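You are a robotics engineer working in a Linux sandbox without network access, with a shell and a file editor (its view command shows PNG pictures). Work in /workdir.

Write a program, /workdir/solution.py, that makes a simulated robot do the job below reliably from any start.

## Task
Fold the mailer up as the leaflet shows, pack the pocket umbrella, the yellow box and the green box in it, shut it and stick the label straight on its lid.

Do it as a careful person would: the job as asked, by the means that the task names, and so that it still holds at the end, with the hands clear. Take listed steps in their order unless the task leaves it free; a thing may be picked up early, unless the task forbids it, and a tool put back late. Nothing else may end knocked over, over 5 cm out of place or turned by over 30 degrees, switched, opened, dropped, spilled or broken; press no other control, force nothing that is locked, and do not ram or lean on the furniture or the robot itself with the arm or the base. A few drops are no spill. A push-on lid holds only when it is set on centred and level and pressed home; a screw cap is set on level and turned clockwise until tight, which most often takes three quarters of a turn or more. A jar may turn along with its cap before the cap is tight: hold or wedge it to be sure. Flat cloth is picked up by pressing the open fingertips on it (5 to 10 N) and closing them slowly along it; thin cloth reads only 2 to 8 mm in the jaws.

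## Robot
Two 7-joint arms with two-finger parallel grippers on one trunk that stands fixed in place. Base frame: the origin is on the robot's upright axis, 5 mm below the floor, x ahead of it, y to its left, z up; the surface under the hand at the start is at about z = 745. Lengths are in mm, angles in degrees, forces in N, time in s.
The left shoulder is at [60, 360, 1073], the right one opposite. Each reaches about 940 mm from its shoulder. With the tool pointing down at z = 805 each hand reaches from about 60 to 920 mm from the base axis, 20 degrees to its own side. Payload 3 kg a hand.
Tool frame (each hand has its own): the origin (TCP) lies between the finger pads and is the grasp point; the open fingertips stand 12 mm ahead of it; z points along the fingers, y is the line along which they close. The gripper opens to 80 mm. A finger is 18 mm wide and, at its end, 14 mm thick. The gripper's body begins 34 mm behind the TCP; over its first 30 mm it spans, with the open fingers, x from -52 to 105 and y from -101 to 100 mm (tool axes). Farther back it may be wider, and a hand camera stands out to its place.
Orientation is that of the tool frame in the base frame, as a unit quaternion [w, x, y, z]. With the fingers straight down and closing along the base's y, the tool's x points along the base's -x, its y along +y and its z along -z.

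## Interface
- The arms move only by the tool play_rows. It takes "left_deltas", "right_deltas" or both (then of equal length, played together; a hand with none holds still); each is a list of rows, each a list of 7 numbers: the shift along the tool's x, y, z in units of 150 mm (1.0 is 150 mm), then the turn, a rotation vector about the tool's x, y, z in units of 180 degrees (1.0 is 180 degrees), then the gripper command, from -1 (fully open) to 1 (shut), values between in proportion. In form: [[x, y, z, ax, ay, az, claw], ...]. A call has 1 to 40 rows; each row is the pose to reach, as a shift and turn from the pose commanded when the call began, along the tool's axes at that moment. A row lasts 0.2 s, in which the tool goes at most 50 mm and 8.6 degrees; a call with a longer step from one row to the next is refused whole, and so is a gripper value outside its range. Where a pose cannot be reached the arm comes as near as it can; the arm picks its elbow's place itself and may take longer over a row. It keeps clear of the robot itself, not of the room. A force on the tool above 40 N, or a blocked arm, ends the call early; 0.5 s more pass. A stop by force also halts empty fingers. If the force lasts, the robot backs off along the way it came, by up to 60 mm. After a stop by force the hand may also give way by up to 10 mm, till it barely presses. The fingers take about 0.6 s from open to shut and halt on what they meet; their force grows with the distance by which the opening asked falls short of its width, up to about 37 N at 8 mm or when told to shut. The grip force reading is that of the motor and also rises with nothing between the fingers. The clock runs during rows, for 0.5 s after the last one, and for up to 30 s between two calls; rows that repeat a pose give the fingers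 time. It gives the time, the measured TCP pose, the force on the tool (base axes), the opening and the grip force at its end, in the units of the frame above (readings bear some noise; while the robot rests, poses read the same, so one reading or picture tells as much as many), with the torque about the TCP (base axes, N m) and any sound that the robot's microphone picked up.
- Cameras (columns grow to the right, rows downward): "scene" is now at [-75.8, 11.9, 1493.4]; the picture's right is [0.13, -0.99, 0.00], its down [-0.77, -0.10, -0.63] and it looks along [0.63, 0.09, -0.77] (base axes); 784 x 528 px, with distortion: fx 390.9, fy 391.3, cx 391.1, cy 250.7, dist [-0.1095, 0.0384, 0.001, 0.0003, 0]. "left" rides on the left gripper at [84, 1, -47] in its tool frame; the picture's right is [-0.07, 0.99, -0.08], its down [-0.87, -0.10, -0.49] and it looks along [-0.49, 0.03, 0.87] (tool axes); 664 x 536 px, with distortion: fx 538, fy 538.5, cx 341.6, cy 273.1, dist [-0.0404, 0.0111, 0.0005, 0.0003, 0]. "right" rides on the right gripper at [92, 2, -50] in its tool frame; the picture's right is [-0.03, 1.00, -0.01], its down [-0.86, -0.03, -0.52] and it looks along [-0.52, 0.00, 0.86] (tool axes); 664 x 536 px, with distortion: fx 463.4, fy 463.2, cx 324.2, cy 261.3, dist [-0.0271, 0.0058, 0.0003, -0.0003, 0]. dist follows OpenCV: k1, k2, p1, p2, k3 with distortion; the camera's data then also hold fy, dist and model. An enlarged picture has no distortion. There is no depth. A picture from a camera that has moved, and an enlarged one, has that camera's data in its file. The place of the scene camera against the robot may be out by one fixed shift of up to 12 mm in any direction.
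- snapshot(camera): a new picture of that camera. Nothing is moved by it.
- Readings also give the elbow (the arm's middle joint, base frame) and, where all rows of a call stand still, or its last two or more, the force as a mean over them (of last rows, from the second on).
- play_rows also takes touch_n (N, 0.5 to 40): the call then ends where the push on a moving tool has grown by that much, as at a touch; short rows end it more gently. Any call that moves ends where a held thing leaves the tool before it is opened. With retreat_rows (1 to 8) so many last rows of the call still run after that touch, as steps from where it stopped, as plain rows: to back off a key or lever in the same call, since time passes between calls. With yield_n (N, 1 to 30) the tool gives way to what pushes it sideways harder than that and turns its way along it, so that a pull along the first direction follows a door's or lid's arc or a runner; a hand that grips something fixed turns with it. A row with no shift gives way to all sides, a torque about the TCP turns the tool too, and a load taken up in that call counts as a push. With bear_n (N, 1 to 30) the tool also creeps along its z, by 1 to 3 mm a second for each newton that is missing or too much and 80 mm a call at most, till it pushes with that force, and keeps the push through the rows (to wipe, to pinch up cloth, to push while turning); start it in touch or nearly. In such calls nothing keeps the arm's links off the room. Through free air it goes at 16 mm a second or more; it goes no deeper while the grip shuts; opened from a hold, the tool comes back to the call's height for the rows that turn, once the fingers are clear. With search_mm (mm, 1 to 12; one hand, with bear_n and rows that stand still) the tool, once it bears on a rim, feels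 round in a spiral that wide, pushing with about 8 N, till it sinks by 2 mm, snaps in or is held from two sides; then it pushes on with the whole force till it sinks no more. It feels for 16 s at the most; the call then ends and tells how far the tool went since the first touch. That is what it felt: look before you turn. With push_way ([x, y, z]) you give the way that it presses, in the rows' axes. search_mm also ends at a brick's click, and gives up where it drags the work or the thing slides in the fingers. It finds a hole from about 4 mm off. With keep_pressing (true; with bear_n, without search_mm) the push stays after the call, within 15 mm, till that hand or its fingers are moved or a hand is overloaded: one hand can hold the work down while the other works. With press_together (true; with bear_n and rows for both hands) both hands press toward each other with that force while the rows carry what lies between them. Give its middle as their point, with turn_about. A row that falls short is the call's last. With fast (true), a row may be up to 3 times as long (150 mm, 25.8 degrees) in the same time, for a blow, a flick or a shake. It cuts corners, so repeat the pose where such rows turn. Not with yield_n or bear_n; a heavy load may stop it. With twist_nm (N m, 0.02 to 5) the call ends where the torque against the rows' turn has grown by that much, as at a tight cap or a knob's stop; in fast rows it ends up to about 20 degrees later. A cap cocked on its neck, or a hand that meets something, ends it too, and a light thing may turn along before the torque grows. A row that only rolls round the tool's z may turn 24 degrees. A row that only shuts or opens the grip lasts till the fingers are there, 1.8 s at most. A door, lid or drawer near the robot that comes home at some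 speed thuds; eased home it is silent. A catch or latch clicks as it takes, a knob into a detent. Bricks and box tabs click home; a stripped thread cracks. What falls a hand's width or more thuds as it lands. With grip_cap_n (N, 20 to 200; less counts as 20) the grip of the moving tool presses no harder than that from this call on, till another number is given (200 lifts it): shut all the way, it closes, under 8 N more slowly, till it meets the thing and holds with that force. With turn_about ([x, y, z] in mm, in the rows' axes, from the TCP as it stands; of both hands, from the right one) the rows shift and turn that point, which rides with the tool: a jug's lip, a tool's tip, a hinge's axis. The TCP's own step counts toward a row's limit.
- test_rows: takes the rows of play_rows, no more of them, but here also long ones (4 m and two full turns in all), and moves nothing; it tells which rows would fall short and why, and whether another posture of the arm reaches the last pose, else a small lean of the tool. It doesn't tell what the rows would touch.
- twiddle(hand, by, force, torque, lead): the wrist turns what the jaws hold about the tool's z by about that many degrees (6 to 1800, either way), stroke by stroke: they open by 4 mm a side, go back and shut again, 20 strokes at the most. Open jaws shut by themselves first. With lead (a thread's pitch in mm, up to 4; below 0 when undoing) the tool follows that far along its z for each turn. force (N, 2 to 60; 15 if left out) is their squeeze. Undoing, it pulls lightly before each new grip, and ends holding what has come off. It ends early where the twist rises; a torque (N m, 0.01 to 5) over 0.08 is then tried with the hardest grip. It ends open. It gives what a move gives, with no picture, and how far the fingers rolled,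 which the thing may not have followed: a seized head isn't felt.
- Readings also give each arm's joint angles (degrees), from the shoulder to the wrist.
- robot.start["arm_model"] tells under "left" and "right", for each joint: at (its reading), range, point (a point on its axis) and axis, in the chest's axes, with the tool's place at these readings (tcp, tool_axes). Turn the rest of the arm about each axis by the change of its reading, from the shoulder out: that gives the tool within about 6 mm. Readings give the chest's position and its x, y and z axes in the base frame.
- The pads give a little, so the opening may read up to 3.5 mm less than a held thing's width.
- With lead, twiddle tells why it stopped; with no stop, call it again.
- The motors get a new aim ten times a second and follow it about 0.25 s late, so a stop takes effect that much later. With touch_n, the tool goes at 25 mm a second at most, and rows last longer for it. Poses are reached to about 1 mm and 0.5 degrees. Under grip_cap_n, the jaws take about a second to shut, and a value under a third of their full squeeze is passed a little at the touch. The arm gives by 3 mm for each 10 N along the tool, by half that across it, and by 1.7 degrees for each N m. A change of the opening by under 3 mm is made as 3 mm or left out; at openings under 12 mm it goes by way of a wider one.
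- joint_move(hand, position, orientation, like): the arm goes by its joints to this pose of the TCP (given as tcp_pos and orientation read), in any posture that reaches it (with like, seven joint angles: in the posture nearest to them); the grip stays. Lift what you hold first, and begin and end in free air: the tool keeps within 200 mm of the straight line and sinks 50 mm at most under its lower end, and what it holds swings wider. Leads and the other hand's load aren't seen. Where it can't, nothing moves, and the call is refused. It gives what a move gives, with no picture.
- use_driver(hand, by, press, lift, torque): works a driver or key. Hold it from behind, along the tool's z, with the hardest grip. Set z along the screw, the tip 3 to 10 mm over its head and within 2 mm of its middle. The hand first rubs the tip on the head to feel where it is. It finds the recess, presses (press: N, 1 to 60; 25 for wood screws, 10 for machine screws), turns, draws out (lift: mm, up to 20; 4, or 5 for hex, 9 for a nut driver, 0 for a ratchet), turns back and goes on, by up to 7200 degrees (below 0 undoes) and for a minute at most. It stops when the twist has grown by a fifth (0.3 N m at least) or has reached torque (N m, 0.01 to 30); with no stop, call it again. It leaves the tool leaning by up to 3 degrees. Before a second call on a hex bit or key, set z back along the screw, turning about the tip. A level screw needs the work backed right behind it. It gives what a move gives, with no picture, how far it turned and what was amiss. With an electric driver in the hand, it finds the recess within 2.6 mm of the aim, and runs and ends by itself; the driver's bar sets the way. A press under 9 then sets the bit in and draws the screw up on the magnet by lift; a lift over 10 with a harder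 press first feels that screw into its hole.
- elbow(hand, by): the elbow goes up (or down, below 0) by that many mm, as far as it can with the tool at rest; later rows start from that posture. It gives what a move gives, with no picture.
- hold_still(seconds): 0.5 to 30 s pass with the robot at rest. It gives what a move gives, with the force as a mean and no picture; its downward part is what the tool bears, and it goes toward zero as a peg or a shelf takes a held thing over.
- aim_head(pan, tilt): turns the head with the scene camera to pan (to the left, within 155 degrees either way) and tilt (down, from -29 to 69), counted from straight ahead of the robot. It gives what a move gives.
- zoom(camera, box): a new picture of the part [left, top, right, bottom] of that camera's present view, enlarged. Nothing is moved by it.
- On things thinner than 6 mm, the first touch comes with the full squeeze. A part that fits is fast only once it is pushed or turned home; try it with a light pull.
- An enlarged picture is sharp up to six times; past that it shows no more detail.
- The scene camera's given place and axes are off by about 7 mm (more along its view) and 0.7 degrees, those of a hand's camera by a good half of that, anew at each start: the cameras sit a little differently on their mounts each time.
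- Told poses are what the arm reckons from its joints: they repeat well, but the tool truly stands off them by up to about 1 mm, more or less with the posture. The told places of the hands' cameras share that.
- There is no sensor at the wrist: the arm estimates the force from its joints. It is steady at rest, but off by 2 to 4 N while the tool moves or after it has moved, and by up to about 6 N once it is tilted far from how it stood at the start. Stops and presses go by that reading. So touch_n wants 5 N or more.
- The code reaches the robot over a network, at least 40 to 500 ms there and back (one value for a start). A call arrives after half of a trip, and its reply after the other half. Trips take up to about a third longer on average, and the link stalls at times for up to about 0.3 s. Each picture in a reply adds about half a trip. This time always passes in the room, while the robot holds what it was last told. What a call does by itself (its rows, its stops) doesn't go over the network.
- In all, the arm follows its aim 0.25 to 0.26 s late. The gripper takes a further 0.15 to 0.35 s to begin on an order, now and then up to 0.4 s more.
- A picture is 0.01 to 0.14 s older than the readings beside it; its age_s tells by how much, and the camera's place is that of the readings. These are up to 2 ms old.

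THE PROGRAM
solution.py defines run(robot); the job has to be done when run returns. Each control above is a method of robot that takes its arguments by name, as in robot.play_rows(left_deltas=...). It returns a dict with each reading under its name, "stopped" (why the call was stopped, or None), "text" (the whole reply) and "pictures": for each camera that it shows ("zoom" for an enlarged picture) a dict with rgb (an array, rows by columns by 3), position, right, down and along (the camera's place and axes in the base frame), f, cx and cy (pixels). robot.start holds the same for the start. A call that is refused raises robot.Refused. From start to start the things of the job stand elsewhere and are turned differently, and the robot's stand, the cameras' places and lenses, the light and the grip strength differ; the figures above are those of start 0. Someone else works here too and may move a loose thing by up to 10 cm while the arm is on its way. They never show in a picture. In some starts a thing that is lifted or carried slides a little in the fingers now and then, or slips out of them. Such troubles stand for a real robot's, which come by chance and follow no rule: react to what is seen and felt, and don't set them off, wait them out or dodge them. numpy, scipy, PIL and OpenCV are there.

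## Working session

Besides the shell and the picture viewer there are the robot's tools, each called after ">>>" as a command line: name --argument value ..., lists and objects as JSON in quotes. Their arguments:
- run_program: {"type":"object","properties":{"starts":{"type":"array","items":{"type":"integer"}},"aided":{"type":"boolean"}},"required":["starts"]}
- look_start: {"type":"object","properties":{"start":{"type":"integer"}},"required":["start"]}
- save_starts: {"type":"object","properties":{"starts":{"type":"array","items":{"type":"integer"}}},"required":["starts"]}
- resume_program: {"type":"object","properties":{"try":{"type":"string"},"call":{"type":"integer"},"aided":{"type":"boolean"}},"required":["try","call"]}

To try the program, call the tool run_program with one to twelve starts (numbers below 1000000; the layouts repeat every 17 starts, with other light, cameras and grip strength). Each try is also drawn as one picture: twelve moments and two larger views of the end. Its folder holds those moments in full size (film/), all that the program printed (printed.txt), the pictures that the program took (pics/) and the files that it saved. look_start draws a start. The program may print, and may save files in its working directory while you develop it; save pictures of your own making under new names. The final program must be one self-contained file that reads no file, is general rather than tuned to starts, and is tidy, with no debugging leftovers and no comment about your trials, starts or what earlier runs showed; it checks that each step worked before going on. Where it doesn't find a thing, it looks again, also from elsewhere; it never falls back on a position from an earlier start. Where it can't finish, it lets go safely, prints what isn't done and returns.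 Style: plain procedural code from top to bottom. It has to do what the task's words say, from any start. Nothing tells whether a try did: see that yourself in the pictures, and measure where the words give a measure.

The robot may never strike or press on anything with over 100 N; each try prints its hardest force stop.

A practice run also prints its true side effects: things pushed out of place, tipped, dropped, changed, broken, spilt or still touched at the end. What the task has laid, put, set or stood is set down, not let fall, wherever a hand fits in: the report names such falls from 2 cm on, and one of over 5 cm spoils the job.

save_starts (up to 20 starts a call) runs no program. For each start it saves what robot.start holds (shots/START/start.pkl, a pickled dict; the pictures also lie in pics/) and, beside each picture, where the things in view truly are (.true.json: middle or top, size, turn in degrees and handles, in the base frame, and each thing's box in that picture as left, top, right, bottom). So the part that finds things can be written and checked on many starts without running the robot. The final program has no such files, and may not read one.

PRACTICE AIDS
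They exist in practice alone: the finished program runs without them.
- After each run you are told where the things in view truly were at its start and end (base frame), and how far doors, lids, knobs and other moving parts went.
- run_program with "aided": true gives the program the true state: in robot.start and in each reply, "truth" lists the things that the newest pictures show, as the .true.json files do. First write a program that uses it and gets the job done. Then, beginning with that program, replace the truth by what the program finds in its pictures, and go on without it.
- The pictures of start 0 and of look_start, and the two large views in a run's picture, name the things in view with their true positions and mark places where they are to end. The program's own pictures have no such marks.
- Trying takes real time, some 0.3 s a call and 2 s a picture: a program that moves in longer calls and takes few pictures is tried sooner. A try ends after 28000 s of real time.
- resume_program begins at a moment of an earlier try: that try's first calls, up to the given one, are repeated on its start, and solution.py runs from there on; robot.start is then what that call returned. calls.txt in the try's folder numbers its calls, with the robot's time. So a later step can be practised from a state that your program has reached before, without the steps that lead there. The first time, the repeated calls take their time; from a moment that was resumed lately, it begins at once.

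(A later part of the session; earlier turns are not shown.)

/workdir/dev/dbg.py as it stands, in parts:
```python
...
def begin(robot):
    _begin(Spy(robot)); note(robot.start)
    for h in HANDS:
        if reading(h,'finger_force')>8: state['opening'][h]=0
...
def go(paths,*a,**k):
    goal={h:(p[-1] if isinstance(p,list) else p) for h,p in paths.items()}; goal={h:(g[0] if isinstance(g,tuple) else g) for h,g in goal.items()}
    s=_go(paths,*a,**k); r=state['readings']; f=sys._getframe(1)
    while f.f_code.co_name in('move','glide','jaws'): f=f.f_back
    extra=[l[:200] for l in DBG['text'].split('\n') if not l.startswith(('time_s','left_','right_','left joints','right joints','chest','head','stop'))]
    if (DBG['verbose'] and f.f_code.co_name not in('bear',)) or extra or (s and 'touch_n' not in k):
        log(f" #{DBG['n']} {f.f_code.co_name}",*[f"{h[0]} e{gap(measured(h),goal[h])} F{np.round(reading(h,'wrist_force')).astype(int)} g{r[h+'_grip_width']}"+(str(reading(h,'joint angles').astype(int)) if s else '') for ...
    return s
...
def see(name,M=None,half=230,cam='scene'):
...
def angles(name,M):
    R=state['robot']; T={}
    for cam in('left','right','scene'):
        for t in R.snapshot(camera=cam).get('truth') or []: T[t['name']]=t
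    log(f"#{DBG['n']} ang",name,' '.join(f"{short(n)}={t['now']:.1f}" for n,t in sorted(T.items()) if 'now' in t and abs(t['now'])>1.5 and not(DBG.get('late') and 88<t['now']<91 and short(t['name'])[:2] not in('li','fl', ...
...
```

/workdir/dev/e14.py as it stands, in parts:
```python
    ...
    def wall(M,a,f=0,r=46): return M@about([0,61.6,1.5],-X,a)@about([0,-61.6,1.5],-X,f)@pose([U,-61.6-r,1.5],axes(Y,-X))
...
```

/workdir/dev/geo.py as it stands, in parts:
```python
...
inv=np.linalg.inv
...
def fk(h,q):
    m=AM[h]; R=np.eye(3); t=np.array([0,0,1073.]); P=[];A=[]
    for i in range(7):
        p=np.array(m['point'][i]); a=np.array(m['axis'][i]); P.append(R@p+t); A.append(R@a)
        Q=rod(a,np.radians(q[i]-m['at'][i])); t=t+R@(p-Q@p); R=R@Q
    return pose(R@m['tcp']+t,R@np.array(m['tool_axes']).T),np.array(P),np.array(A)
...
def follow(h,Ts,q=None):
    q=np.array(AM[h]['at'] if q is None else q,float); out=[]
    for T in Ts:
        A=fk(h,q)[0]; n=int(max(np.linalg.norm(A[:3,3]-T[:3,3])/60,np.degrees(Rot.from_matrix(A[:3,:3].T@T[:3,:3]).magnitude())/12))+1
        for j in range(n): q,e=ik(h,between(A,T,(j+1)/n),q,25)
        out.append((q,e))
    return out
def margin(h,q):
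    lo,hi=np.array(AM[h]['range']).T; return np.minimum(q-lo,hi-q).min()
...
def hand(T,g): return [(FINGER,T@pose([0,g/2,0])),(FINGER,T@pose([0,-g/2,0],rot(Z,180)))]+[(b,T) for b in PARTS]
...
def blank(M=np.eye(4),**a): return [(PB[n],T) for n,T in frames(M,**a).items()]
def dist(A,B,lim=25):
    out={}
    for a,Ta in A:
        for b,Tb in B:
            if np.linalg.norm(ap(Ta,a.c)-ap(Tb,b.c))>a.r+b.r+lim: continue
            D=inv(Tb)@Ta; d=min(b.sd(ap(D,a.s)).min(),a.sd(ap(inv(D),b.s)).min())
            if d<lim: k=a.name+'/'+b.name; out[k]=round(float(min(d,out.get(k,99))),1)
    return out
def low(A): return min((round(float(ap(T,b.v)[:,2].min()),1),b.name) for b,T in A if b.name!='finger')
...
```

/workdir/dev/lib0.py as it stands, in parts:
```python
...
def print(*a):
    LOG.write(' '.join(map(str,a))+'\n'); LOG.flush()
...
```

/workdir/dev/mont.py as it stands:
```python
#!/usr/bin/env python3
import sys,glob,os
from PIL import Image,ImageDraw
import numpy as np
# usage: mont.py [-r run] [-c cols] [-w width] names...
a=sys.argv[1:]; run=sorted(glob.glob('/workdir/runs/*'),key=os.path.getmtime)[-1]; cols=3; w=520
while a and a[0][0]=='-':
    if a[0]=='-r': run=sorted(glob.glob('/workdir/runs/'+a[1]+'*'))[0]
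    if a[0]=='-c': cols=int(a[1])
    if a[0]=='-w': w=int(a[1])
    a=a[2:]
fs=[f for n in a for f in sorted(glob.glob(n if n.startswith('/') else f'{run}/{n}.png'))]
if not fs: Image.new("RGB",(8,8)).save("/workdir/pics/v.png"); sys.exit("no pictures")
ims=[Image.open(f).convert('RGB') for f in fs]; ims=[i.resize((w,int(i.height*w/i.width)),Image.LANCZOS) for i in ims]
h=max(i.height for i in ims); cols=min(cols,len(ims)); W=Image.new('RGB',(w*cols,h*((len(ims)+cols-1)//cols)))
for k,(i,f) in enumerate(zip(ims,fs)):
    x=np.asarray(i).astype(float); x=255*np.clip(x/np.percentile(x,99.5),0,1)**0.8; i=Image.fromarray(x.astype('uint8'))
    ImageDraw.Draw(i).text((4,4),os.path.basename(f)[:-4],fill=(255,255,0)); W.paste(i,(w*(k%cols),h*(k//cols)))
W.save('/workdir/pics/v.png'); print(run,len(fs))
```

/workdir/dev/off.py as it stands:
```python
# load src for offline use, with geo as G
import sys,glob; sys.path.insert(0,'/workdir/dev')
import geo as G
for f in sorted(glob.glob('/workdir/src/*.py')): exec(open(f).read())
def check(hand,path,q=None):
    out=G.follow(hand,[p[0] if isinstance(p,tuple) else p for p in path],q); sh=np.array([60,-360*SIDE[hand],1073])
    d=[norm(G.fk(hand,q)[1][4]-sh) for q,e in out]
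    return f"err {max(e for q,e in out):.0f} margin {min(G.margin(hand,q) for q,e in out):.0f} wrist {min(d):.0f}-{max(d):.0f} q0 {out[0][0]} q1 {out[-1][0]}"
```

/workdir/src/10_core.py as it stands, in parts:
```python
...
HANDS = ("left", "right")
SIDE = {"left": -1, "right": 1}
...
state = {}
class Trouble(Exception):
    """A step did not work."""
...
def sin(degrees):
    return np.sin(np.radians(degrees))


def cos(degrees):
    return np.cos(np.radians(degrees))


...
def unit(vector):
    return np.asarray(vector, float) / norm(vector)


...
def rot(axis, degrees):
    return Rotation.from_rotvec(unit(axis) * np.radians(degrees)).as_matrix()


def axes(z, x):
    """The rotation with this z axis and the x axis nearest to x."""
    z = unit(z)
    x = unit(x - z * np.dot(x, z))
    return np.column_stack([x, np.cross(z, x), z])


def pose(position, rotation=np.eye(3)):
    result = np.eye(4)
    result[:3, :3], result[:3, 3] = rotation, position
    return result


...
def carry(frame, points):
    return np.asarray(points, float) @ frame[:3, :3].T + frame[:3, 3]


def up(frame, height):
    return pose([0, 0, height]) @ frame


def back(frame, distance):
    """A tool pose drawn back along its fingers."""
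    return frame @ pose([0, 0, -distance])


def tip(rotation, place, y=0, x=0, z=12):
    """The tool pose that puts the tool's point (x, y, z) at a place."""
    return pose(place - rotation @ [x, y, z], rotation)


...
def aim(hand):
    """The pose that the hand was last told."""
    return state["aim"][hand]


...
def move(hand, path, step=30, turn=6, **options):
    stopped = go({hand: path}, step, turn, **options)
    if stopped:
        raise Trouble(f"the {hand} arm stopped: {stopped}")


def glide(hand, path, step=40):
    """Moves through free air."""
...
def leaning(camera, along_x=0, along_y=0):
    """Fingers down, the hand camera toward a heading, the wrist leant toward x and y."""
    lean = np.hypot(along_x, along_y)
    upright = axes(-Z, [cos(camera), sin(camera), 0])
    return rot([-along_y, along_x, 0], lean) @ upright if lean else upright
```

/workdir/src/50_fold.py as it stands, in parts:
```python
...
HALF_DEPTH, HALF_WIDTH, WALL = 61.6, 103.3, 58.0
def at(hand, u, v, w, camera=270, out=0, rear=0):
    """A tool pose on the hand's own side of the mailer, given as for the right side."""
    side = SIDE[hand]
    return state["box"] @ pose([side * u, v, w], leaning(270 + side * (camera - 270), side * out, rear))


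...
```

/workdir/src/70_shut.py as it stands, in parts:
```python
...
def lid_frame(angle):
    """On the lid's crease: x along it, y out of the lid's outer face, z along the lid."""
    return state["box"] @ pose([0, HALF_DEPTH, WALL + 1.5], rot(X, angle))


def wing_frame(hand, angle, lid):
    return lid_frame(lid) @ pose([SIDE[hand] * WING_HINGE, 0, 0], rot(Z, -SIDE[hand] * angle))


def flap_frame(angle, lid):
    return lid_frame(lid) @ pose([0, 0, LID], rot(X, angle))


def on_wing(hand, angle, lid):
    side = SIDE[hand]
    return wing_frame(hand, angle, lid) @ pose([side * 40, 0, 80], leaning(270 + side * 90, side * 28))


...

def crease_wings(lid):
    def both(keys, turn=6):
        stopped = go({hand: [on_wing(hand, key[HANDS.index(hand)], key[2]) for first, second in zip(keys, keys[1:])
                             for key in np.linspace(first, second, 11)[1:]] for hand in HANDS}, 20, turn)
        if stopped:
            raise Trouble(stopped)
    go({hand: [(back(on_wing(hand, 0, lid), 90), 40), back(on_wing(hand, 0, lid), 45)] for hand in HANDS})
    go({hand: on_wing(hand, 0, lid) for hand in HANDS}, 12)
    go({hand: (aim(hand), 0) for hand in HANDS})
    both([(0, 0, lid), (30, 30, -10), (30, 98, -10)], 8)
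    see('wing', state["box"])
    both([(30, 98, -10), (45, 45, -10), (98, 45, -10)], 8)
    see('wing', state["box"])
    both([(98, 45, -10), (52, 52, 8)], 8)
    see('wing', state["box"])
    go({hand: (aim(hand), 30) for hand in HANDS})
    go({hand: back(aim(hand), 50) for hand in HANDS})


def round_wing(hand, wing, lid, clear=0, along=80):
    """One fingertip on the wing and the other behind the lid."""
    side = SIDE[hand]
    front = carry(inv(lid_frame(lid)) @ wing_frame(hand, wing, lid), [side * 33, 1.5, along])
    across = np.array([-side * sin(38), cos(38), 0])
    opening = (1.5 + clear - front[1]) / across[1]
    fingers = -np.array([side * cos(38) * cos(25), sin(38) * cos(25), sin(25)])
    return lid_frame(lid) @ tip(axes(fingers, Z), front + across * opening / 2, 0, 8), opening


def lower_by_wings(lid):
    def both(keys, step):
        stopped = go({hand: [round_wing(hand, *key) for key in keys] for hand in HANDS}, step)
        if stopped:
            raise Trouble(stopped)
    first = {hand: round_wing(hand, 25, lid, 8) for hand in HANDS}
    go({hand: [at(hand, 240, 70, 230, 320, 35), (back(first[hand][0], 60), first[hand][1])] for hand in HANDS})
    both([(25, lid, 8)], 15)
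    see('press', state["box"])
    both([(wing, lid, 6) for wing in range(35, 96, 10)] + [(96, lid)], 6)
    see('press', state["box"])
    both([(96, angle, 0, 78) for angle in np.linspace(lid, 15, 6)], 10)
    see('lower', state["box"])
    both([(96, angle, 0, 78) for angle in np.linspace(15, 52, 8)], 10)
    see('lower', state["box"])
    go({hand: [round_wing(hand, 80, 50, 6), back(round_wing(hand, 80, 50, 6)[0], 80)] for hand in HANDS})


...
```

View /workdir/pics/v.png

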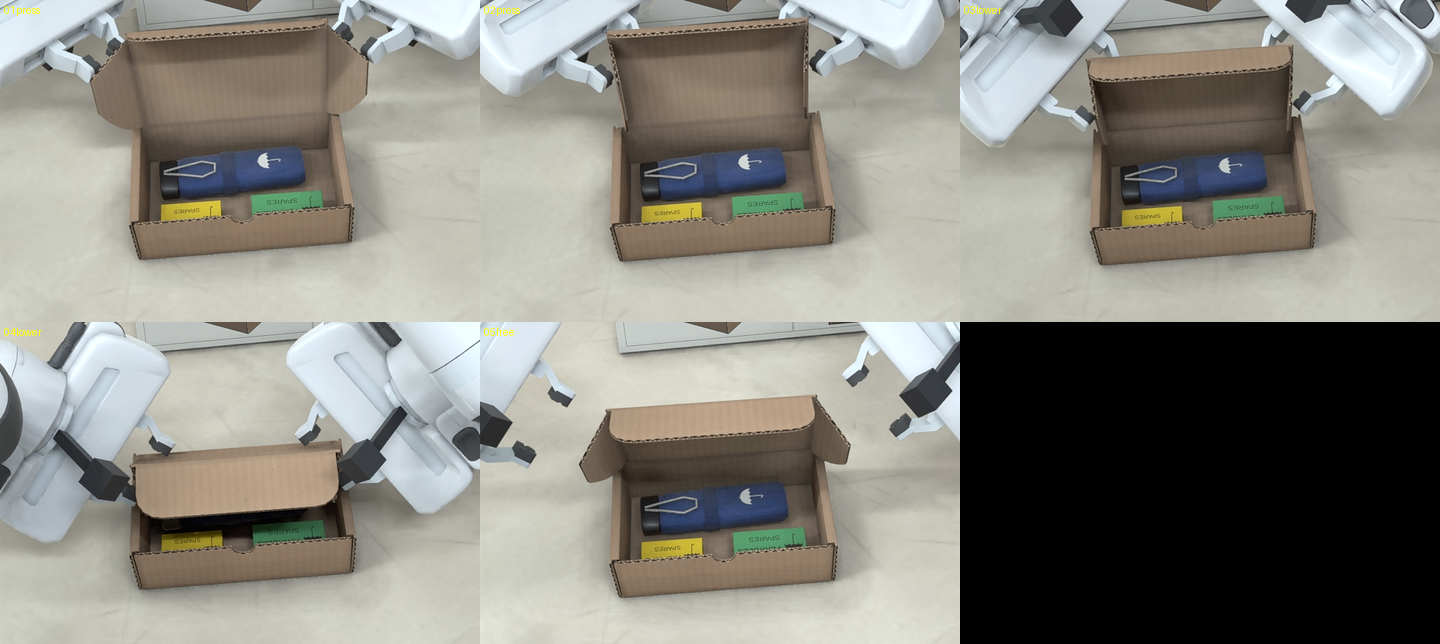

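```bash
cd /workdir
python3 - <<'E'
s=open('src/70_shut.py').read()
i=s.index('def lower_by_wings')
s=s[:i]+'''def both(paths, step=20, turn=6):
    stopped = go(paths, step, turn)
    if stopped:
        raise Trouble(f"the arms stopped: {stopped}")


def drawn(waypoint, distance):
    return back(waypoint[0], distance), waypoint[1]


def lower_by_wings(lid):
    first = {hand: round_wing(hand, 25, lid, 8) for hand in HANDS}
    both({hand: [at(hand, 240, 70, 230, 320, 35), drawn(first[hand], 60), first[hand]] for hand in HANDS})
    keys = ([(wing, lid, 6) for wing in range(35, 96, 10)] + [(96, angle, 0, 78) for angle in np.linspace(lid, 50, 12)]
            + [(92, 56, 0, 80), (80, 60, 0, 82)])
    both({hand: [round_wing(hand, *key) for key in keys] for hand in HANDS}, 8)
    see('lower', state["box"])


def round_hinge(lid, clear=0):
    """One fingertip on the lid and the other behind the back wall."""
    front = carry(inv(state["box"]) @ lid_frame(lid), [-35, 1.5, 62])
    rear = np.array([-35, HALF_DEPTH + 1.5 + clear, 45])
    fingers = cos(30) * unit(np.cross(rear - front, X)) + sin(30) * X
    return state["box"] @ tip(axes(fingers, -X), (front + rear) / 2, 0, 8), min(norm(rear - front), 80)


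def before_flap(flap, lid, radius=36, clear=0):
    place = carry(flap_frame(flap, lid), [-25, 1.5 + clear, radius])
    return tip(state["box"][:3, :3] @ leaning(270, 0, -25), place, 0, -8), 50


def tuck_flap():
    box = state["box"] = state["box"] @ pose(-10 * Y)
    glide("left", [back(aim("left"), 50), drawn(round_hinge(56, 10), 40)])
    move("left", [round_hinge(56, 10), round_hinge(57)], 6)
    see('tuck', box)
    glide("right", [back(aim("right"), 50), at("right", 120, -110, 190, 270, 15, -20), before_flap(55, 56, 36, 50)])
    move("right", [before_flap(flap, 57) for flap in range(50, 116, 5)], 6)
    see('tuck', box)
    keys = ((113, 60, 36), (111, 64, 35), (108, 68, 32), (104, 72, 28), (100, 76, 22))
    both({"left": [round_hinge(key[1]) for key in keys], "right": [before_flap(*key) for key in keys]}, 4)
    see('tuck', box)
    glide("right", [before_flap(100, 76, 18, 20), at("right", 30, -90, 130, 270, 0, -25)])
    see('tuck', box)
    move("left", [round_hinge(lid) for lid in (80, 84, 88)], 4)
    see('tuck', box)
    glide("right", (at("right", 30, -50, 95, 270, 0, -30), 20))
    go({"right": at("right", 30, -50, 66, 270, 0, -30)}, 5, touch_n=20)
    see('press', box)
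    glide("right", [up(aim("right"), 40), at("right", 230, -60, 150, 270)])
    glide("left", [back(aim("left"), 60), at("left", 230, 0, 150, 330)])
'''
open('src/70_shut.py','w').write(s)
E
cat > dev/t11.py <<'E'
exec(open('/workdir/dev/off.py').read())
state['box']=M=pose([480,10,747],rot(Z,-90))
def B(lid,flap,wL=90,wR=90): return G.blank(M,front=90,back=90,fe=90,be=90,out=90,top=90,lid=lid,flap=flap,wingL=wL,wingR=wR,**{'in':90})
def chk(hand,path):
  out=G.follow(hand,[p[0] if isinstance(p,tuple) else p for p in path])
  print([(int(e),int(G.margin(hand,q)),int(norm(G.fk(hand,q)[1][4]-[60,-360*SIDE[hand],1073]))) for q,e in out],out[-1][0])
chk('left',[round_wing('left',80,60),round_hinge(56,10),round_hinge(70),round_hinge(88)])
chk('right',[round_wing('right',80,60),at("right", 120, -110, 190, 270, 15, -20),before_flap(55,56),before_flap(110,64)])
for L,Rr,l,f in((round_hinge(56,10),round_wing('right',80,60,0,72),56,58),(round_hinge(57),before_flap(55,56,36,50),57,58),(round_hinge(57),before_flap(58,57),57,58),(round_hinge(57),before_flap(115,57),57,115),(round_hinge(76),before_flap(100,76,22),76,100),(round_hinge(88),(at("right", 30, -90, 130, 270, 0, -25),50),88,92),(round_hinge(88),(at("right", 30, -50, 74, 270, 0, -30),20),88,92)):
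  H=G.hand(*Rr); Lh=G.hand(*L); b=B(l,f)
  print(l,f,round(L[1]),G.dist(Lh,b,6),G.dist(H,b,6),G.dist(Lh,H,15),G.low(Lh))
E
python3 dev/t11.py
```

```text
[(0, 31, 389), (0, 62, 555), (0, 61, 528), (0, 51, 483)] [  21.   28.    7.  123.   51.   40. -101.]
[(0, 33, 397), (0, 6, 251), (0, 31, 383), (0, 31, 401)] [-76. -33. 132. 140.  15.   5.  49.]
56 58 80 {'finger/lid': -0.0} {'finger/lid': -1.5, 'finger/wingR': 5.7, 'finger/feR': 5.1, 'finger/outR': 1.1, 'finger/topR': 1.4, 'finger/inR': 4.4} {} (785.1, 'body')
57 58 72 {'finger/back': -0.0, 'finger/lid': 0.0} {} {} (777.6, 'body')
57 58 72 {'finger/back': -0.0, 'finger/lid': 0.0} {'finger/flap': 0.0} {} (777.6, 'body')
57 115 72 {'finger/back': -0.0, 'finger/lid': 0.0} {'finger/flap': -0.0} {} (777.6, 'body')
76 100 69 {'finger/back': -0.0, 'finger/lid': 0.0} {'finger/front': 2.5, 'finger/flap': 0.0} {'body/box': 4.2} (793.4, 'cam')
88 92 66 {'finger/back': -0.0, 'finger/lid': -0.0} {} {} (788.9, 'cam')
88 92 66 {'finger/back': -0.0, 'finger/lid': -0.0} {'finger/front': 4.8, 'finger/lid': -1.5, 'finger/flap': 1.4} {'body/body': 1.0, 'body/box': -2.8, 'box/box': 5.5} (788.9, 'cam')
```

```bash
cd /workdir; sed -i 's/at("right", 120, -110, 190, 270, 15, -20)/at("right", 120, -70, 200, 290, 20)/; s/leaning(270, 0, -25), place/leaning(270, 0, -30), place/; s/at("right", 30, -90, 130, 270, 0, -25)/at("right", 20, -90, 130, 270, 0, -20)/; s/at("right", 30, -50, 95, 270, 0, -30)/at("right", 30, -50, 95, 310, 25, -10)/; s/at("right", 30, -50, 66, 270, 0, -30)/at("right", 30, -50, 66, 310, 25, -10)/' src/70_shut.py
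cat > dev/e20.py <<'E'
def run(robot):
    begin(robot); DBG['late']=1
    state['box']=M=pose([490,10,747],rot(Z,-90))
    lower_by_wings(-5); tuck_flap(); see('free',M); angles('free',M)
E
dev/mk e20
```

```text
(no output)
```

>>> resume_program --try "067_start14" --call 235 --aided true

```text
start 14: the program ran to its end; ended at 512 s after 18 calls; force stops 0; side effects: um box lid is still touched; um box flap is still touched; um box right dust is still touched; picture: runs/070_start14/film.png
truly, at the start (base frame, mm): mailer middle [429.0, -67.0, 748.0], turned -90.0 degrees; pocket umbrella middle [711.0, 260.0, 760.0], turned 83.0 degrees; mailer inside top [433.0, -67.0, 750.0], turned -90.0 degrees; yellow box middle [376.0, -401.0, 758.0], turned 104.0 degrees; green box middle [483.0, 343.0, 759.0], turned 50.0 degrees; label middle [503.0, -400.0, 822.0], turned -118.0 degrees; mailer right back ear middle [519.0, -194.0, 748.0], turned to 0.0 degrees (shut 90.0, open 0.0); label feeder middle [537.0, -418.0, 784.0], turned -118.0 degrees; mailer right inner wall middle [430.0, -264.0, 748.0], turned to 0.0 degrees (shut 90.0, open 0.0); mailer right wall top middle [430.0, -232.0, 748.0], turned to 0.0 degrees (shut 90.0, open 0.0); mailer right lid wing middle [610.0, -180.0, 748.0], turned to 0.0 degrees (shut 90.0, open 0.0); mailer right outer wall middle [430.0, -200.0, 748.0], turned to 0.0 degrees (shut 90.0, open 0.0); mailer back wall middle [520.0, -67.0, 748.0], turned to -0.0 degrees (shut 90.0, open 0.0); mailer right front ear middle [340.0, -195.0, 748.0], turned to -0.0 degrees (shut 90.0, open 0.0); mailer lid middle [609.0, -66.0, 748.0], turned to -0.0 degrees (shut 90.0, open 0.0); mailer left back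 ear middle [518.0, 60.0, 748.0], turned to 0.0 degrees (shut 90.0, open 0.0)
truly, at the end (base frame, mm): mailer middle [416.0, 150.0, 748.0], turned -92.0 degrees; pocket umbrella middle [450.0, 156.0, 763.0], turned 88.0 degrees; mailer inside top [420.0, 150.0, 750.0], turned -92.0 degrees; yellow box middle [390.0, 202.0, 761.0], turned 87.0 degrees; green box middle [387.0, 105.0, 762.0], turned 89.0 degrees; label middle [504.0, -401.0, 822.0], turned -118.0 degrees; mailer right lid wing middle [432.0, 39.0, 853.0], turned to 26.7 degrees (shut 90.0, open 0.0); mailer right back ear middle [446.0, 49.0, 775.0], turned to 89.6 degrees (shut 90.0, open 0.0); mailer right wall top middle [413.0, 50.0, 806.0], turned to 94.4 degrees (shut 90.0, open 0.0); mailer right outer wall middle [413.0, 47.0, 777.0], turned to 89.6 degrees (shut 90.0, open 0.0); mailer right inner wall middle [413.0, 54.0, 777.0], turned to 85.1 degrees (shut 90.0, open 0.0); mailer right front ear middle [379.0, 51.0, 776.0], turned to 89.5 degrees (shut 90.0, open 0.0); mailer back wall middle [477.0, 148.0, 777.0], turned to 91.3 degrees (shut 90.0, open 0.0); mailer lid middle [444.0, 149.0, 857.0], turned to 31.3 degrees (shut 90.0, open 0.0); mailer tuck flap middle [389.0, 151.0, 919.0], turned to 29.1 degrees (shut 90.0, open 0.0); mailer front wall middle [355.0, 152.0, 777.0], turned to 89.8 degrees (shut 90.0, open 0.0)
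truly, parts that move: mailer right back ear turns from 90 (shut) to 0 (open) degrees: 0 at the start, 0 to 89.6 on the way, 89.6 at the end; mailer right inner wall turns from 90 (shut) to 0 (open) degrees: 0 at the start, 0 to 90 on the way, 85.1 at the end; mailer right wall top turns from 90 (shut) to 0 (open) degrees: 0 at the start, 0 to 95.3 on the way, 94.4 at the end; mailer right lid wing turns from 90 (shut) to 0 (open) degrees: 0 at the start, 0 to 45.5 on the way, 26.7 at the end; mailer right outer wall turns from 90 (shut) to 0 (open) degrees: 0 at the start, 0 to 89.6 on the way, 89.6 at the end; mailer back wall turns from 90 (shut) to 0 (open) degrees: -0 at the start, -0 to 91.4 on the way, 91.3 at the end; mailer right front ear turns from 90 (shut) to 0 (open) degrees: -0 at the start, -0 to 89.5 on the way, 89.5 at the end; mailer lid turns from 90 (shut) to 0 (open) degrees: -0 at the start, -4.4 to 31.3 on the way, 31.3 at the end
```

```bash
cd /workdir; dev/lg; python3 dev/mont.py -c 4 -w 400 '[0-9]*'
```

```text
/workdir/runs/070_start14
 #2 both l e[0.8 0.4] F[ 3 -1 -3] g26.8 r e[0.3 0.2] F[-2 -4  0] g29.8  
 #3 both l e[1.1 0.4] F[ 1  0 -1] g43.8 r e[0.5 0.2] F[-1 -2  0] g43.8  
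#5 pic 01lower H3L=85.2 wL=45.3 H2L=94.1 H3R=85.1 wR=45.5 H2R=94.2 [([408.0, 10.0, 748.0], -89.0, 0)]
 #6 tuck_flap l e[0.6 0.4] F[ 2  0 -1] g80.0  
 #7 tuck_flap l e[0.7 0.2] F[ 1 -1 -1] g72.0  
#8 pic 02tuck b=91.3 wL=45.3 lid=3.8 H3R=85.1 wR=45.5 H2R=94.2 [([408.0, 10.0, 748.0], -89.0, 0)]
 #9 tuck_flap r e[0.6 0.3] F[ 0 -2  1] g49.8  
 #10 tuck_flap r e[0.7 0.3] F[-2 -3 -2] g49.7  
#11 pic 03tuck lid=3.4 H3R=85.1 wR=43.4 H2R=94.2 flap=61.6 [([434.0, 151.0, 748.0], -101.0, 0)]
 #12 both l e[6.  1.9] F[8 0 9] g68.9 r e[3.3 1. ] F[-8 -3  4] g49.7  
#13 pic 04tuck lid=28.3 H3R=85.1 wR=35.9 H2R=94.2 flap=61.5 [([441.0, 149.0, 748.0], -95.0, 0)]
 #14 tuck_flap r e[0.8 0.5] F[-1 -2 -2] g49.7  
#15 pic 05tuck b=91.3 lid=22.0 H3R=85.1 wR=38.1 H2R=94.1 flap=42.9 [([428.0, 150.0, 748.0], -96.0, 0)]
 #16 tuck_flap l e[8.1 3.4] F[12 -1 14] g66.0  
#17 pic 06tuck b=91.4 lid=30.0 H3R=84.8 wR=34.0 H2R=95.3 flap=12.1 [([427.0, 150.0, 748.0], -96.0, 0)]
 #18 tuck_flap r e[27.2 21.3] F[-4 -3 -2] g30.4[-122  -12  163  151  -20   -5   42] out of reach ['right hand out of reach, approached as far as the arm can: row 4 (row 4: joint 3 at its end (1 is at the shoulder); short by 9.0 mm and 7.0 degrees)']
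EXC Trouble('the right arm stopped: out of reach') [('run', 662), ('tuck_flap', 580), ('glide', 193), ('move', 188)]
/workdir/runs/070_start14 6
```

View /workdir/pics/v.png

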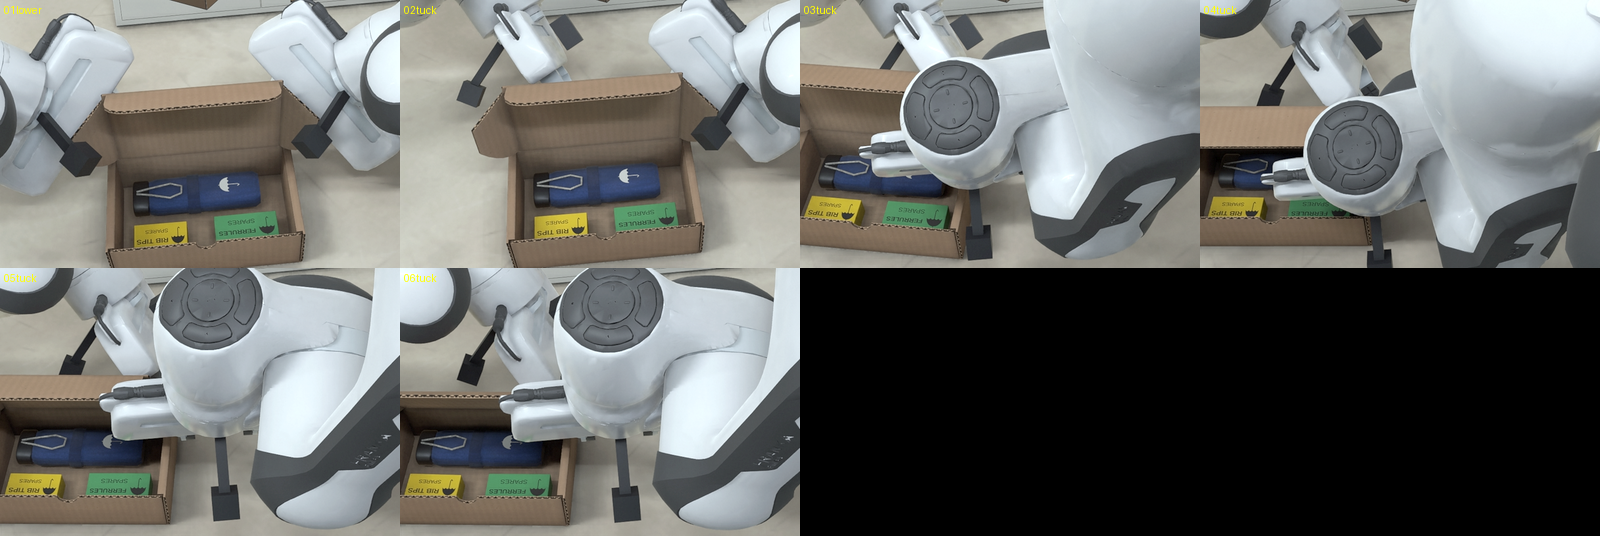

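```bash
cd /workdir; ls runs/070_start14 runs/070_start14/film; head -5 runs/070_start14/calls.txt | cut -c1-200; tail -22 runs/070_start14/calls.txt | cut -c1-150; cat dev/mont.py
```

```text
runs/070_start14:
01lower.pkl
01lower.png
02tuck.pkl
02tuck.png
03tuck.pkl
03tuck.png
04tuck.pkl
04tuck.png
05tuck.pkl
05tuck.png
06tuck.pkl
06tuck.png
calls.txt
film
film.png
log.txt
pics
printed.txt
solution.py

runs/070_start14/film:
00_470s.png
01_470s.png
02_486s.png
03_486s.png
04_486s.png
05_486s.png
06_512s.png
07_512s.png
08_512s.png
09_512s.png
10_512s.png
11_512s.png
1 2.1 s play_rows
2 3.4 s play_rows
3 4.6 s play_rows
4 6.3 s play_rows
5 7.3 s play_rows
232 465.7 s zoom
233 468.1 s play_rows
234 469.6 s play_rows
235 469.8 s zoom
236 471.2 s hold_still
237 479.8 s play_rows
238 485.4 s play_rows
239 485.6 s snapshot
240 486.0 s zoom
241 490.1 s play_rows
242 492.6 s play_rows
243 492.9 s zoom
244 497.0 s play_rows
245 502.4 s play_rows
246 502.6 s zoom
247 505.7 s play_rows
248 505.9 s zoom
249 507.8 s play_rows
250 508.0 s zoom
251 509.9 s play_rows
252 510.2 s zoom
253 512.0 s play_rows
#!/usr/bin/env python3
import sys,glob,os
from PIL import Image,ImageDraw
import numpy as np
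# usage: mont.py [-r run] [-c cols] [-w width] names...
a=sys.argv[1:]; run=sorted(glob.glob('/workdir/runs/*'),key=os.path.getmtime)[-1]; cols=3; w=520
while a and a[0][0]=='-':
    if a[0]=='-r': run=sorted(glob.glob('/workdir/runs/'+a[1]+'*'))[0]
    if a[0]=='-c': cols=int(a[1])
    if a[0]=='-w': w=int(a[1])
    a=a[2:]
fs=[f for n in a for f in sorted(glob.glob(n if n.startswith('/') else f'{run}/{n}.png'))]
if not fs: Image.new("RGB",(8,8)).save("/workdir/pics/v.png"); sys.exit("no pictures")
ims=[Image.open(f).convert('RGB') for f in fs]; ims=[i.resize((w,int(i.height*w/i.width)),Image.LANCZOS) for i in ims]
h=max(i.height for i in ims); cols=min(cols,len(ims)); W=Image.new('RGB',(w*cols,h*((len(ims)+cols-1)//cols)))
for k,(i,f) in enumerate(zip(ims,fs)):
    x=np.asarray(i).astype(float); x=255*np.clip(x/np.percentile(x,99.5),0,1)**0.8; i=Image.fromarray(x.astype('uint8'))
    ImageDraw.Draw(i).text((4,4),os.path.basename(f)[:-4],fill=(255,255,0)); W.paste(i,(w*(k%cols),h*(k//cols)))
W.save('/workdir/pics/v.png'); print(run,len(fs))
```

View /workdir/runs/070_start14/film.png

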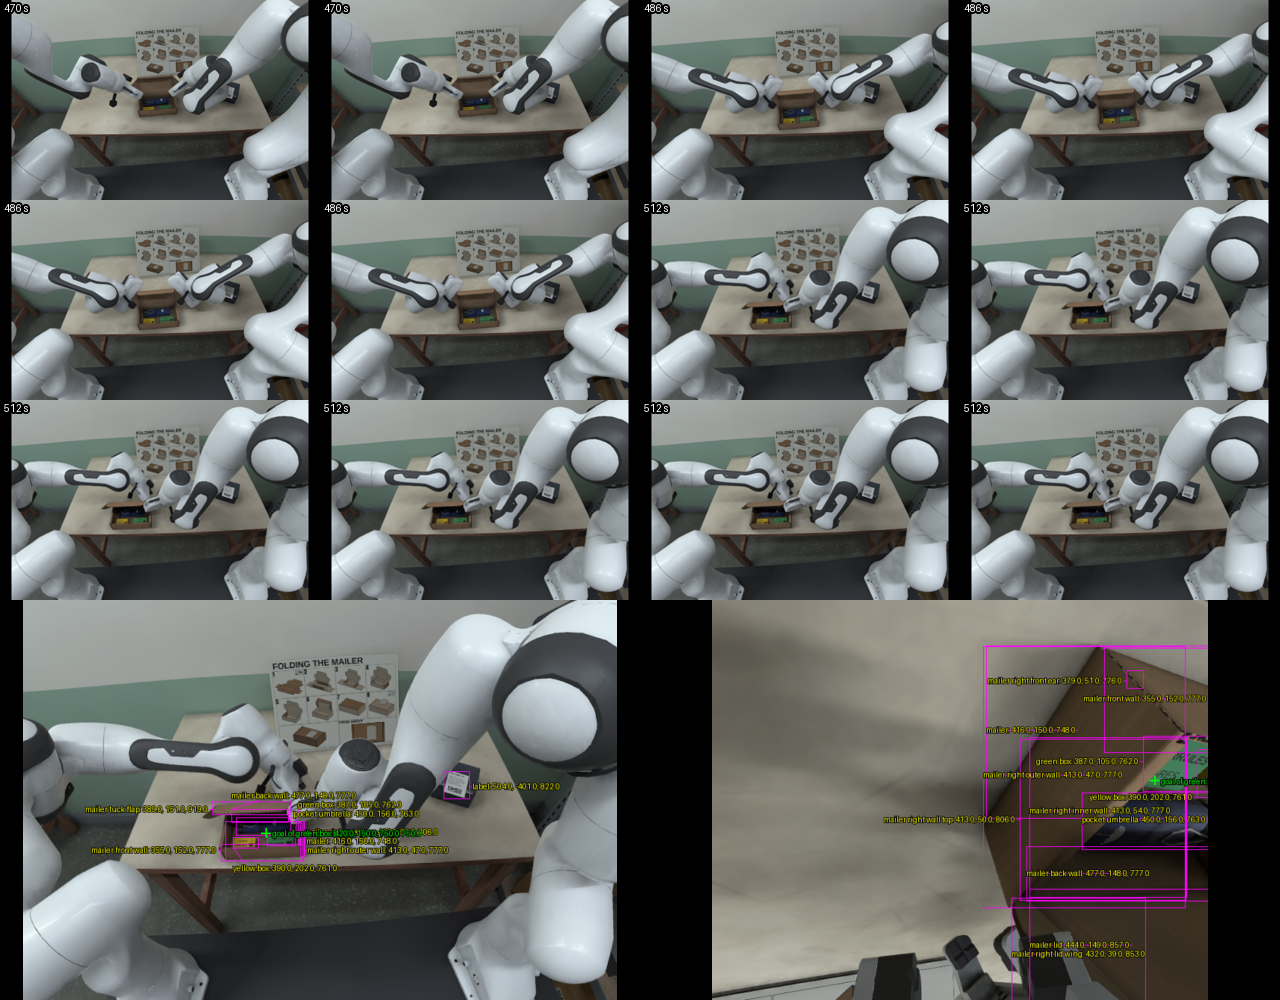

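```bash
cd /workdir; cat > dev/e21.py <<'E'
def run(robot):
    begin(robot); DBG['late']=1
    state['box']=M=pose([490,10,747],rot(Z,-90)); lid=-5
    angles('0',M)
    first = {hand: round_wing(hand, 25, lid, 8) for hand in HANDS}
    both({hand: [at(hand, 240, 70, 230, 320, 35), drawn(first[hand], 60), first[hand]] for hand in HANDS})
    see('a',M)
    for w in(45,55,65,80,96):
        both({hand: round_wing(hand,w,lid,6) for hand in HANDS},8); see('w%d'%w,M)
E
dev/mk e21
```

```text
(no output)
```

>>> resume_program --try "067_start14" --call 235 --aided true

```text
start 14: the program ran to its end; ended at 492 s after 17 calls; force stops 0; side effects: um box right dust is still touched; um box left dust is still touched; picture: runs/071_start14/film.png
truly, at the start (base frame, mm): mailer middle [429.0, -67.0, 748.0], turned -90.0 degrees; pocket umbrella middle [711.0, 260.0, 760.0], turned 83.0 degrees; mailer inside top [433.0, -67.0, 750.0], turned -90.0 degrees; yellow box middle [376.0, -401.0, 758.0], turned 104.0 degrees; green box middle [483.0, 343.0, 759.0], turned 50.0 degrees; label middle [503.0, -400.0, 822.0], turned -118.0 degrees; mailer right back ear middle [519.0, -194.0, 748.0], turned to 0.0 degrees (shut 90.0, open 0.0); label feeder middle [537.0, -418.0, 784.0], turned -118.0 degrees; mailer right inner wall middle [430.0, -264.0, 748.0], turned to 0.0 degrees (shut 90.0, open 0.0); mailer right wall top middle [430.0, -232.0, 748.0], turned to 0.0 degrees (shut 90.0, open 0.0); mailer right lid wing middle [610.0, -180.0, 748.0], turned to 0.0 degrees (shut 90.0, open 0.0); mailer right outer wall middle [430.0, -200.0, 748.0], turned to 0.0 degrees (shut 90.0, open 0.0); mailer back wall middle [520.0, -67.0, 748.0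], turned to -0.0 degrees (shut 90.0, open 0.0); mailer right front ear middle [340.0, -195.0, 748.0], turned to -0.0 degrees (shut 90.0, open 0.0); mailer lid middle [609.0, -66.0, 748.0], turned to -0.0 degrees (shut 90.0, open 0.0); mailer left back ear middle [518.0, 60.0, 748.0], turned to 0.0 degrees (shut 90.0, open 0.0)
truly, at the end (base frame, mm): mailer middle [475.0, 9.0, 748.0], turned -89.0 degrees; pocket umbrella middle [502.0, 18.0, 763.0], turned 93.0 degrees; mailer inside top [479.0, 9.0, 750.0], turned -89.0 degrees; yellow box middle [441.0, 60.0, 761.0], turned 90.0 degrees; green box middle [444.0, -36.0, 762.0], turned 90.0 degrees; label middle [504.0, -401.0, 822.0], turned -118.0 degrees; mailer right lid wing middle [510.0, -96.0, 864.0], turned to 51.9 degrees (shut 90.0, open 0.0); mailer left lid wing middle [509.0, 115.0, 864.0], turned to 50.4 degrees (shut 90.0, open 0.0); mailer lid middle [526.0, 10.0, 866.0], turned to 7.1 degrees (shut 90.0, open 0.0); mailer right wall top middle [476.0, -91.0, 806.0], turned to 89.3 degrees (shut 90.0, open 0.0); mailer left wall top middle [474.0, 109.0, 806.0], turned to 89.9 degrees (shut 90.0, open 0.0); mailer tuck flap middle [494.0, 9.0, 935.0], turned to 58.2 degrees (shut 90.0, open 0.0); mailer right back ear middle [509.0, -91.0, 775.0], turned to 89.6 degrees (shut 90.0, open 0.0); mailer right inner wall middle [475.0, -87.0, 778.0], turned to 90.0 degrees (shut 90.0, open 0.0); mailer right outer wall middle [476.0, -94.0, 777.0], turned to 89.5 degrees (shut 90.0, open 0.0); mailer left inner wall middle [474.0, 106.0, 778.0], turned to 89.4 degrees (shut 90.0, open 0.0)
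truly, parts that move: mailer right back ear turns from 90 (shut) to 0 (open) degrees: 0 at the start, 0 to 89.6 on the way, 89.6 at the end; mailer right inner wall turns from 90 (shut) to 0 (open) degrees: 0 at the start, 0 to 90 on the way, 90 at the end; mailer right wall top turns from 90 (shut) to 0 (open) degrees: 0 at the start, 0 to 89.3 on the way, 89.3 at the end; mailer right lid wing turns from 90 (shut) to 0 (open) degrees: 0 at the start, 0 to 51.9 on the way, 51.9 at the end; mailer right outer wall turns from 90 (shut) to 0 (open) degrees: 0 at the start, 0 to 89.5 on the way, 89.5 at the end; mailer back wall turns from 90 (shut) to 0 (open) degrees: -0 at the start, -0 to -0 on the way, -0 at the end; mailer right front ear turns from 90 (shut) to 0 (open) degrees: -0 at the start, -0 to -0 on the way, -0 at the end; mailer lid turns from 90 (shut) to 0 (open) degrees: -0 at the start, -4.4 to 7.1 on the way, 7.1 at the end
```

```bash
cd /workdir; dev/lg; python3 dev/mont.py -c 3 -w 400 '[0-9]*'
```

```text
/workdir/runs/071_start14
#4 ang 0 wL=45.3 wR=45.5 flap=58.2 [([490.0, 10.0, 748.0], -90.0, 0)]
 #5 both l e[0.9 0.3] F[ 3 -1 -3] g26.8 r e[0.5 0.3] F[-1 -3  0] g29.8  
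#7 pic 01a wL=45.3 lid=-4.4 wR=45.5 [([490.0, 10.0, 748.0], -90.0, 0)]
 #8 both l e[0.4 0.3] F[ 3 -1 -4] g37.8 r e[0.5 0.3] F[-2 -4 -1] g37.8  
#9 pic 02w45 wL=45.3 lid=-4.4 wR=45.5 [([490.0, 10.0, 748.0], -90.0, 0)]
 #10 both l e[0.5 0.3] F[ 3 -1 -2] g42.8 r e[0.5 0.3] F[-2 -4  0] g42.7  
#11 pic 03w55 wL=51.4 lid=-3.6 wR=50.3 flap=58.2 [([490.0, 10.0, 748.0], -90.0, 0)]
 #12 both l e[0.4 0.4] F[ 4 -1  0] g46.8 r e[0.3 0.4] F[-1 -3 -1] g46.8  
#13 pic 04w65 wL=54.0 wR=51.7 flap=58.2 [([490.0, 10.0, 748.0], -90.0, 0)]
 #14 both l e[0.6 0.4] F[ 3 -1 -2] g50.8 r e[0.6 0.3] F[-2 -3 -1] g49.7  
#15 pic 05w80 wL=51.4 lid=5.8 wR=50.5 flap=58.2 [([482.0, 9.0, 748.0], -90.0, 0)]
 #16 both l e[1.  0.6] F[ 3  3 -2] g51.1 r e[1.6 0.5] F[-2 -7  0] g50.0  
#17 pic 06w96 wL=50.4 lid=7.1 wR=51.9 flap=58.2 [([475.0, 9.0, 748.0], -89.0, 0)]
/workdir/runs/071_start14 6
```

View /workdir/pics/v.png

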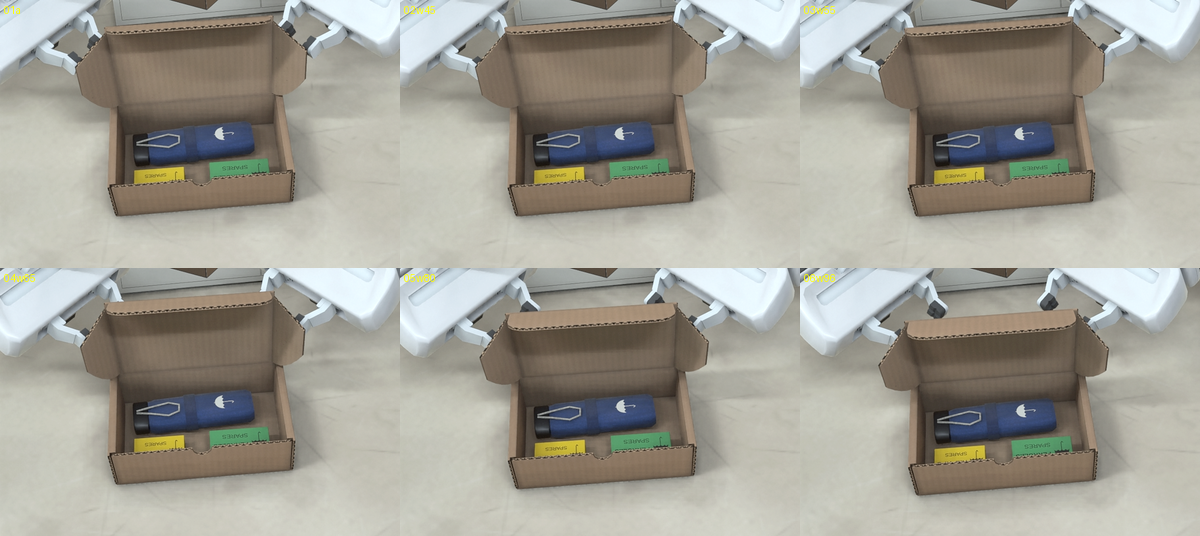

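```bash
cd /workdir
python3 - <<'E'
s=open('src/70_shut.py').read()
i=s.index('def crease_wings'); j=s.index('def round_wing')
s=s[:i]+'''def outside_wing(hand, angle, lid, part):
    """The outer pad on the wing; as part grows to 1, the jaws open and the wrist leans out."""
    side = SIDE[hand]
    pinch = on_wing(hand, 60, lid)
    place = carry(wing_frame(hand, angle, lid) @ inv(wing_frame(hand, 60, lid)) @ pinch, [-8, -side * 1.5, 12])
    turned = rot(lid_frame(lid)[:3, 1], side * 28 * part) @ pinch[:3, :3]
    opening = 3 + 45 * part
    return tip(turned, place, -side * opening / 2, -8), opening


def crease_wings(lid):
    both({hand: [(back(on_wing(hand, 0, lid), 90), 40), back(on_wing(hand, 0, lid), 45)] for hand in HANDS}, 30)
    both({hand: on_wing(hand, 0, lid) for hand in HANDS}, 12)
    both({hand: (aim(hand), 0) for hand in HANDS})
    both({hand: [on_wing(hand, *key) for key in np.linspace((0, lid), (62, 5), 14)] for hand in HANDS})
    see('wing', state["box"])
    both({hand: [outside_wing(hand, *key) for key in np.linspace((68, 5, 0.2), (90, 5, 1), 6)] for hand in HANDS})
    see('wing', state["box"])
    both({hand: [outside_wing(hand, angle, 5, 1) for angle in range(95, 126, 10)] for hand in HANDS})
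    see('wing', state["box"])
    both({hand: [outside_wing(hand, angle, 5, 1) for angle in (105, 85, 65, 50)] for hand in HANDS}, 8)
    both({hand: back(aim(hand), 60) for hand in HANDS})


'''+s[j:]
s=s.replace("pose([side * 40, 0, 80], leaning(270 + side * 90, side * 28))","pose([side * 46, 0, 80], leaning(270 + side * 90, side * 28))")
open('src/70_shut.py','w').write(s)
E
cat > dev/t11.py <<'E'
exec(open('/workdir/dev/off.py').read())
state['box']=M=pose([490,10,747],rot(Z,-90))
def B(lid,flap,wL=90,wR=90): return G.blank(M,front=90,back=90,fe=90,be=90,out=90,top=90,lid=lid,flap=flap,wingL=wL,wingR=wR,**{'in':90})
def chk(hand,path):
  out=G.follow(hand,[p[0] if isinstance(p,tuple) else p for p in path])
  print([(int(e),int(G.margin(hand,q)),int(norm(G.fk(hand,q)[1][4]-[60,-360*SIDE[hand],1073]))) for q,e in out],out[-1][0])
keys=[(60,5,0),(68,5,.2),(77,5,.52),(90,5,1),(105,5,1),(125,5,1)]
for h in HANDS: chk(h,[on_wing(h,0,-27)]+[outside_wing(h,*k) for k in keys+[(50,5,1)]]+[back(outside_wing(h,50,5,1)[0],60)])
for k in keys:
  R=outside_wing('right',*k); H=G.hand(*R); Lh=G.hand(*outside_wing('left',*k)); b=B(k[1],58,k[0],k[0])
  print(k,G.dist(H[:1],b,9),G.dist(H[1:],b,9),G.dist(Lh,H,25),carry(inv(wing_frame('right',k[0],k[1]))@R[0],[-8,-R[1]/2,12]))
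E
python3 dev/t11.py
```

```text
[(0, 65, 545), (0, 23, 447), (0, 23, 434), (0, 25, 414), (0, 27, 386), (0, 26, 391), (0, 25, 400), (0, 30, 381), (0, 22, 337)] [  38.   -4.  -12.  152.  125.   25. -119.]
[(0, 66, 548), (0, 26, 454), (0, 25, 442), (0, 24, 423), (0, 25, 396), (0, 24, 401), (0, 23, 410), (0, 29, 390), (0, 24, 347)] [  48.   -3.  -20.  150.  128.   24. -120.]
(60, 5, 0) {'finger/wingR': 0.0} {'finger/wingR': -0.0, 'box/flap': -6.0} {} [33.  2. 73.]
(68, 5, 0.2) {'finger/wingR': 4.2} {'finger/wingR': 0.0, 'box/flap': -3.2} {} [33.  2. 73.]
(77, 5, 0.52) {} {'finger/wingR': -0.0, 'box/flap': 2.7} {} [33.  2. 73.]
(90, 5, 1) {} {'finger/wingR': 0.0} {} [33.  2. 73.]
(105, 5, 1) {} {'finger/wingR': 0.0, 'box/flap': 4.9} {} [33.  1. 73.]
(125, 5, 1) {} {'finger/wingR': 0.0, 'box/flap': -3.3} {'body/body': 19.6} [33.  2. 73.]
```

```bash
cd /workdir; sed -i 's/pose(\[side \* 46, 0, 80\]/pose([side * 44, 0, 80]/' src/70_shut.py
sed -i "s/(str(reading(h,'joint angles').astype(int)) if s else '')/(str(reading(h,'joint angles').astype(int)) if s or DBG.get('q') else '')/" dev/dbg.py
python3 - <<'E'
s=open('/workdir/src/70_shut.py').read()
s=s.replace("round_wing(hand, 25, lid, 8)","round_wing(hand, 40, lid, 8)").replace("range(35, 96, 10)","range(45, 96, 10)")
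s=s.replace("    keys = ([(wing","    see('fork', state['box']); angles('fork',0)\n    keys = ([(wing")
open('/workdir/src/70_shut.py','w').write(s)
E
cat > dev/e20.py <<'E'
def run(robot):
    begin(robot); DBG['late']=1; DBG['q']=1
    state['box']=M=pose([491,10,747],rot(Z,-90))
    crease_wings(-27); lower_by_wings(-7); tuck_flap(); see('free',M); angles('free',M)
E
dev/mk e20
```

```text
(no output)
```

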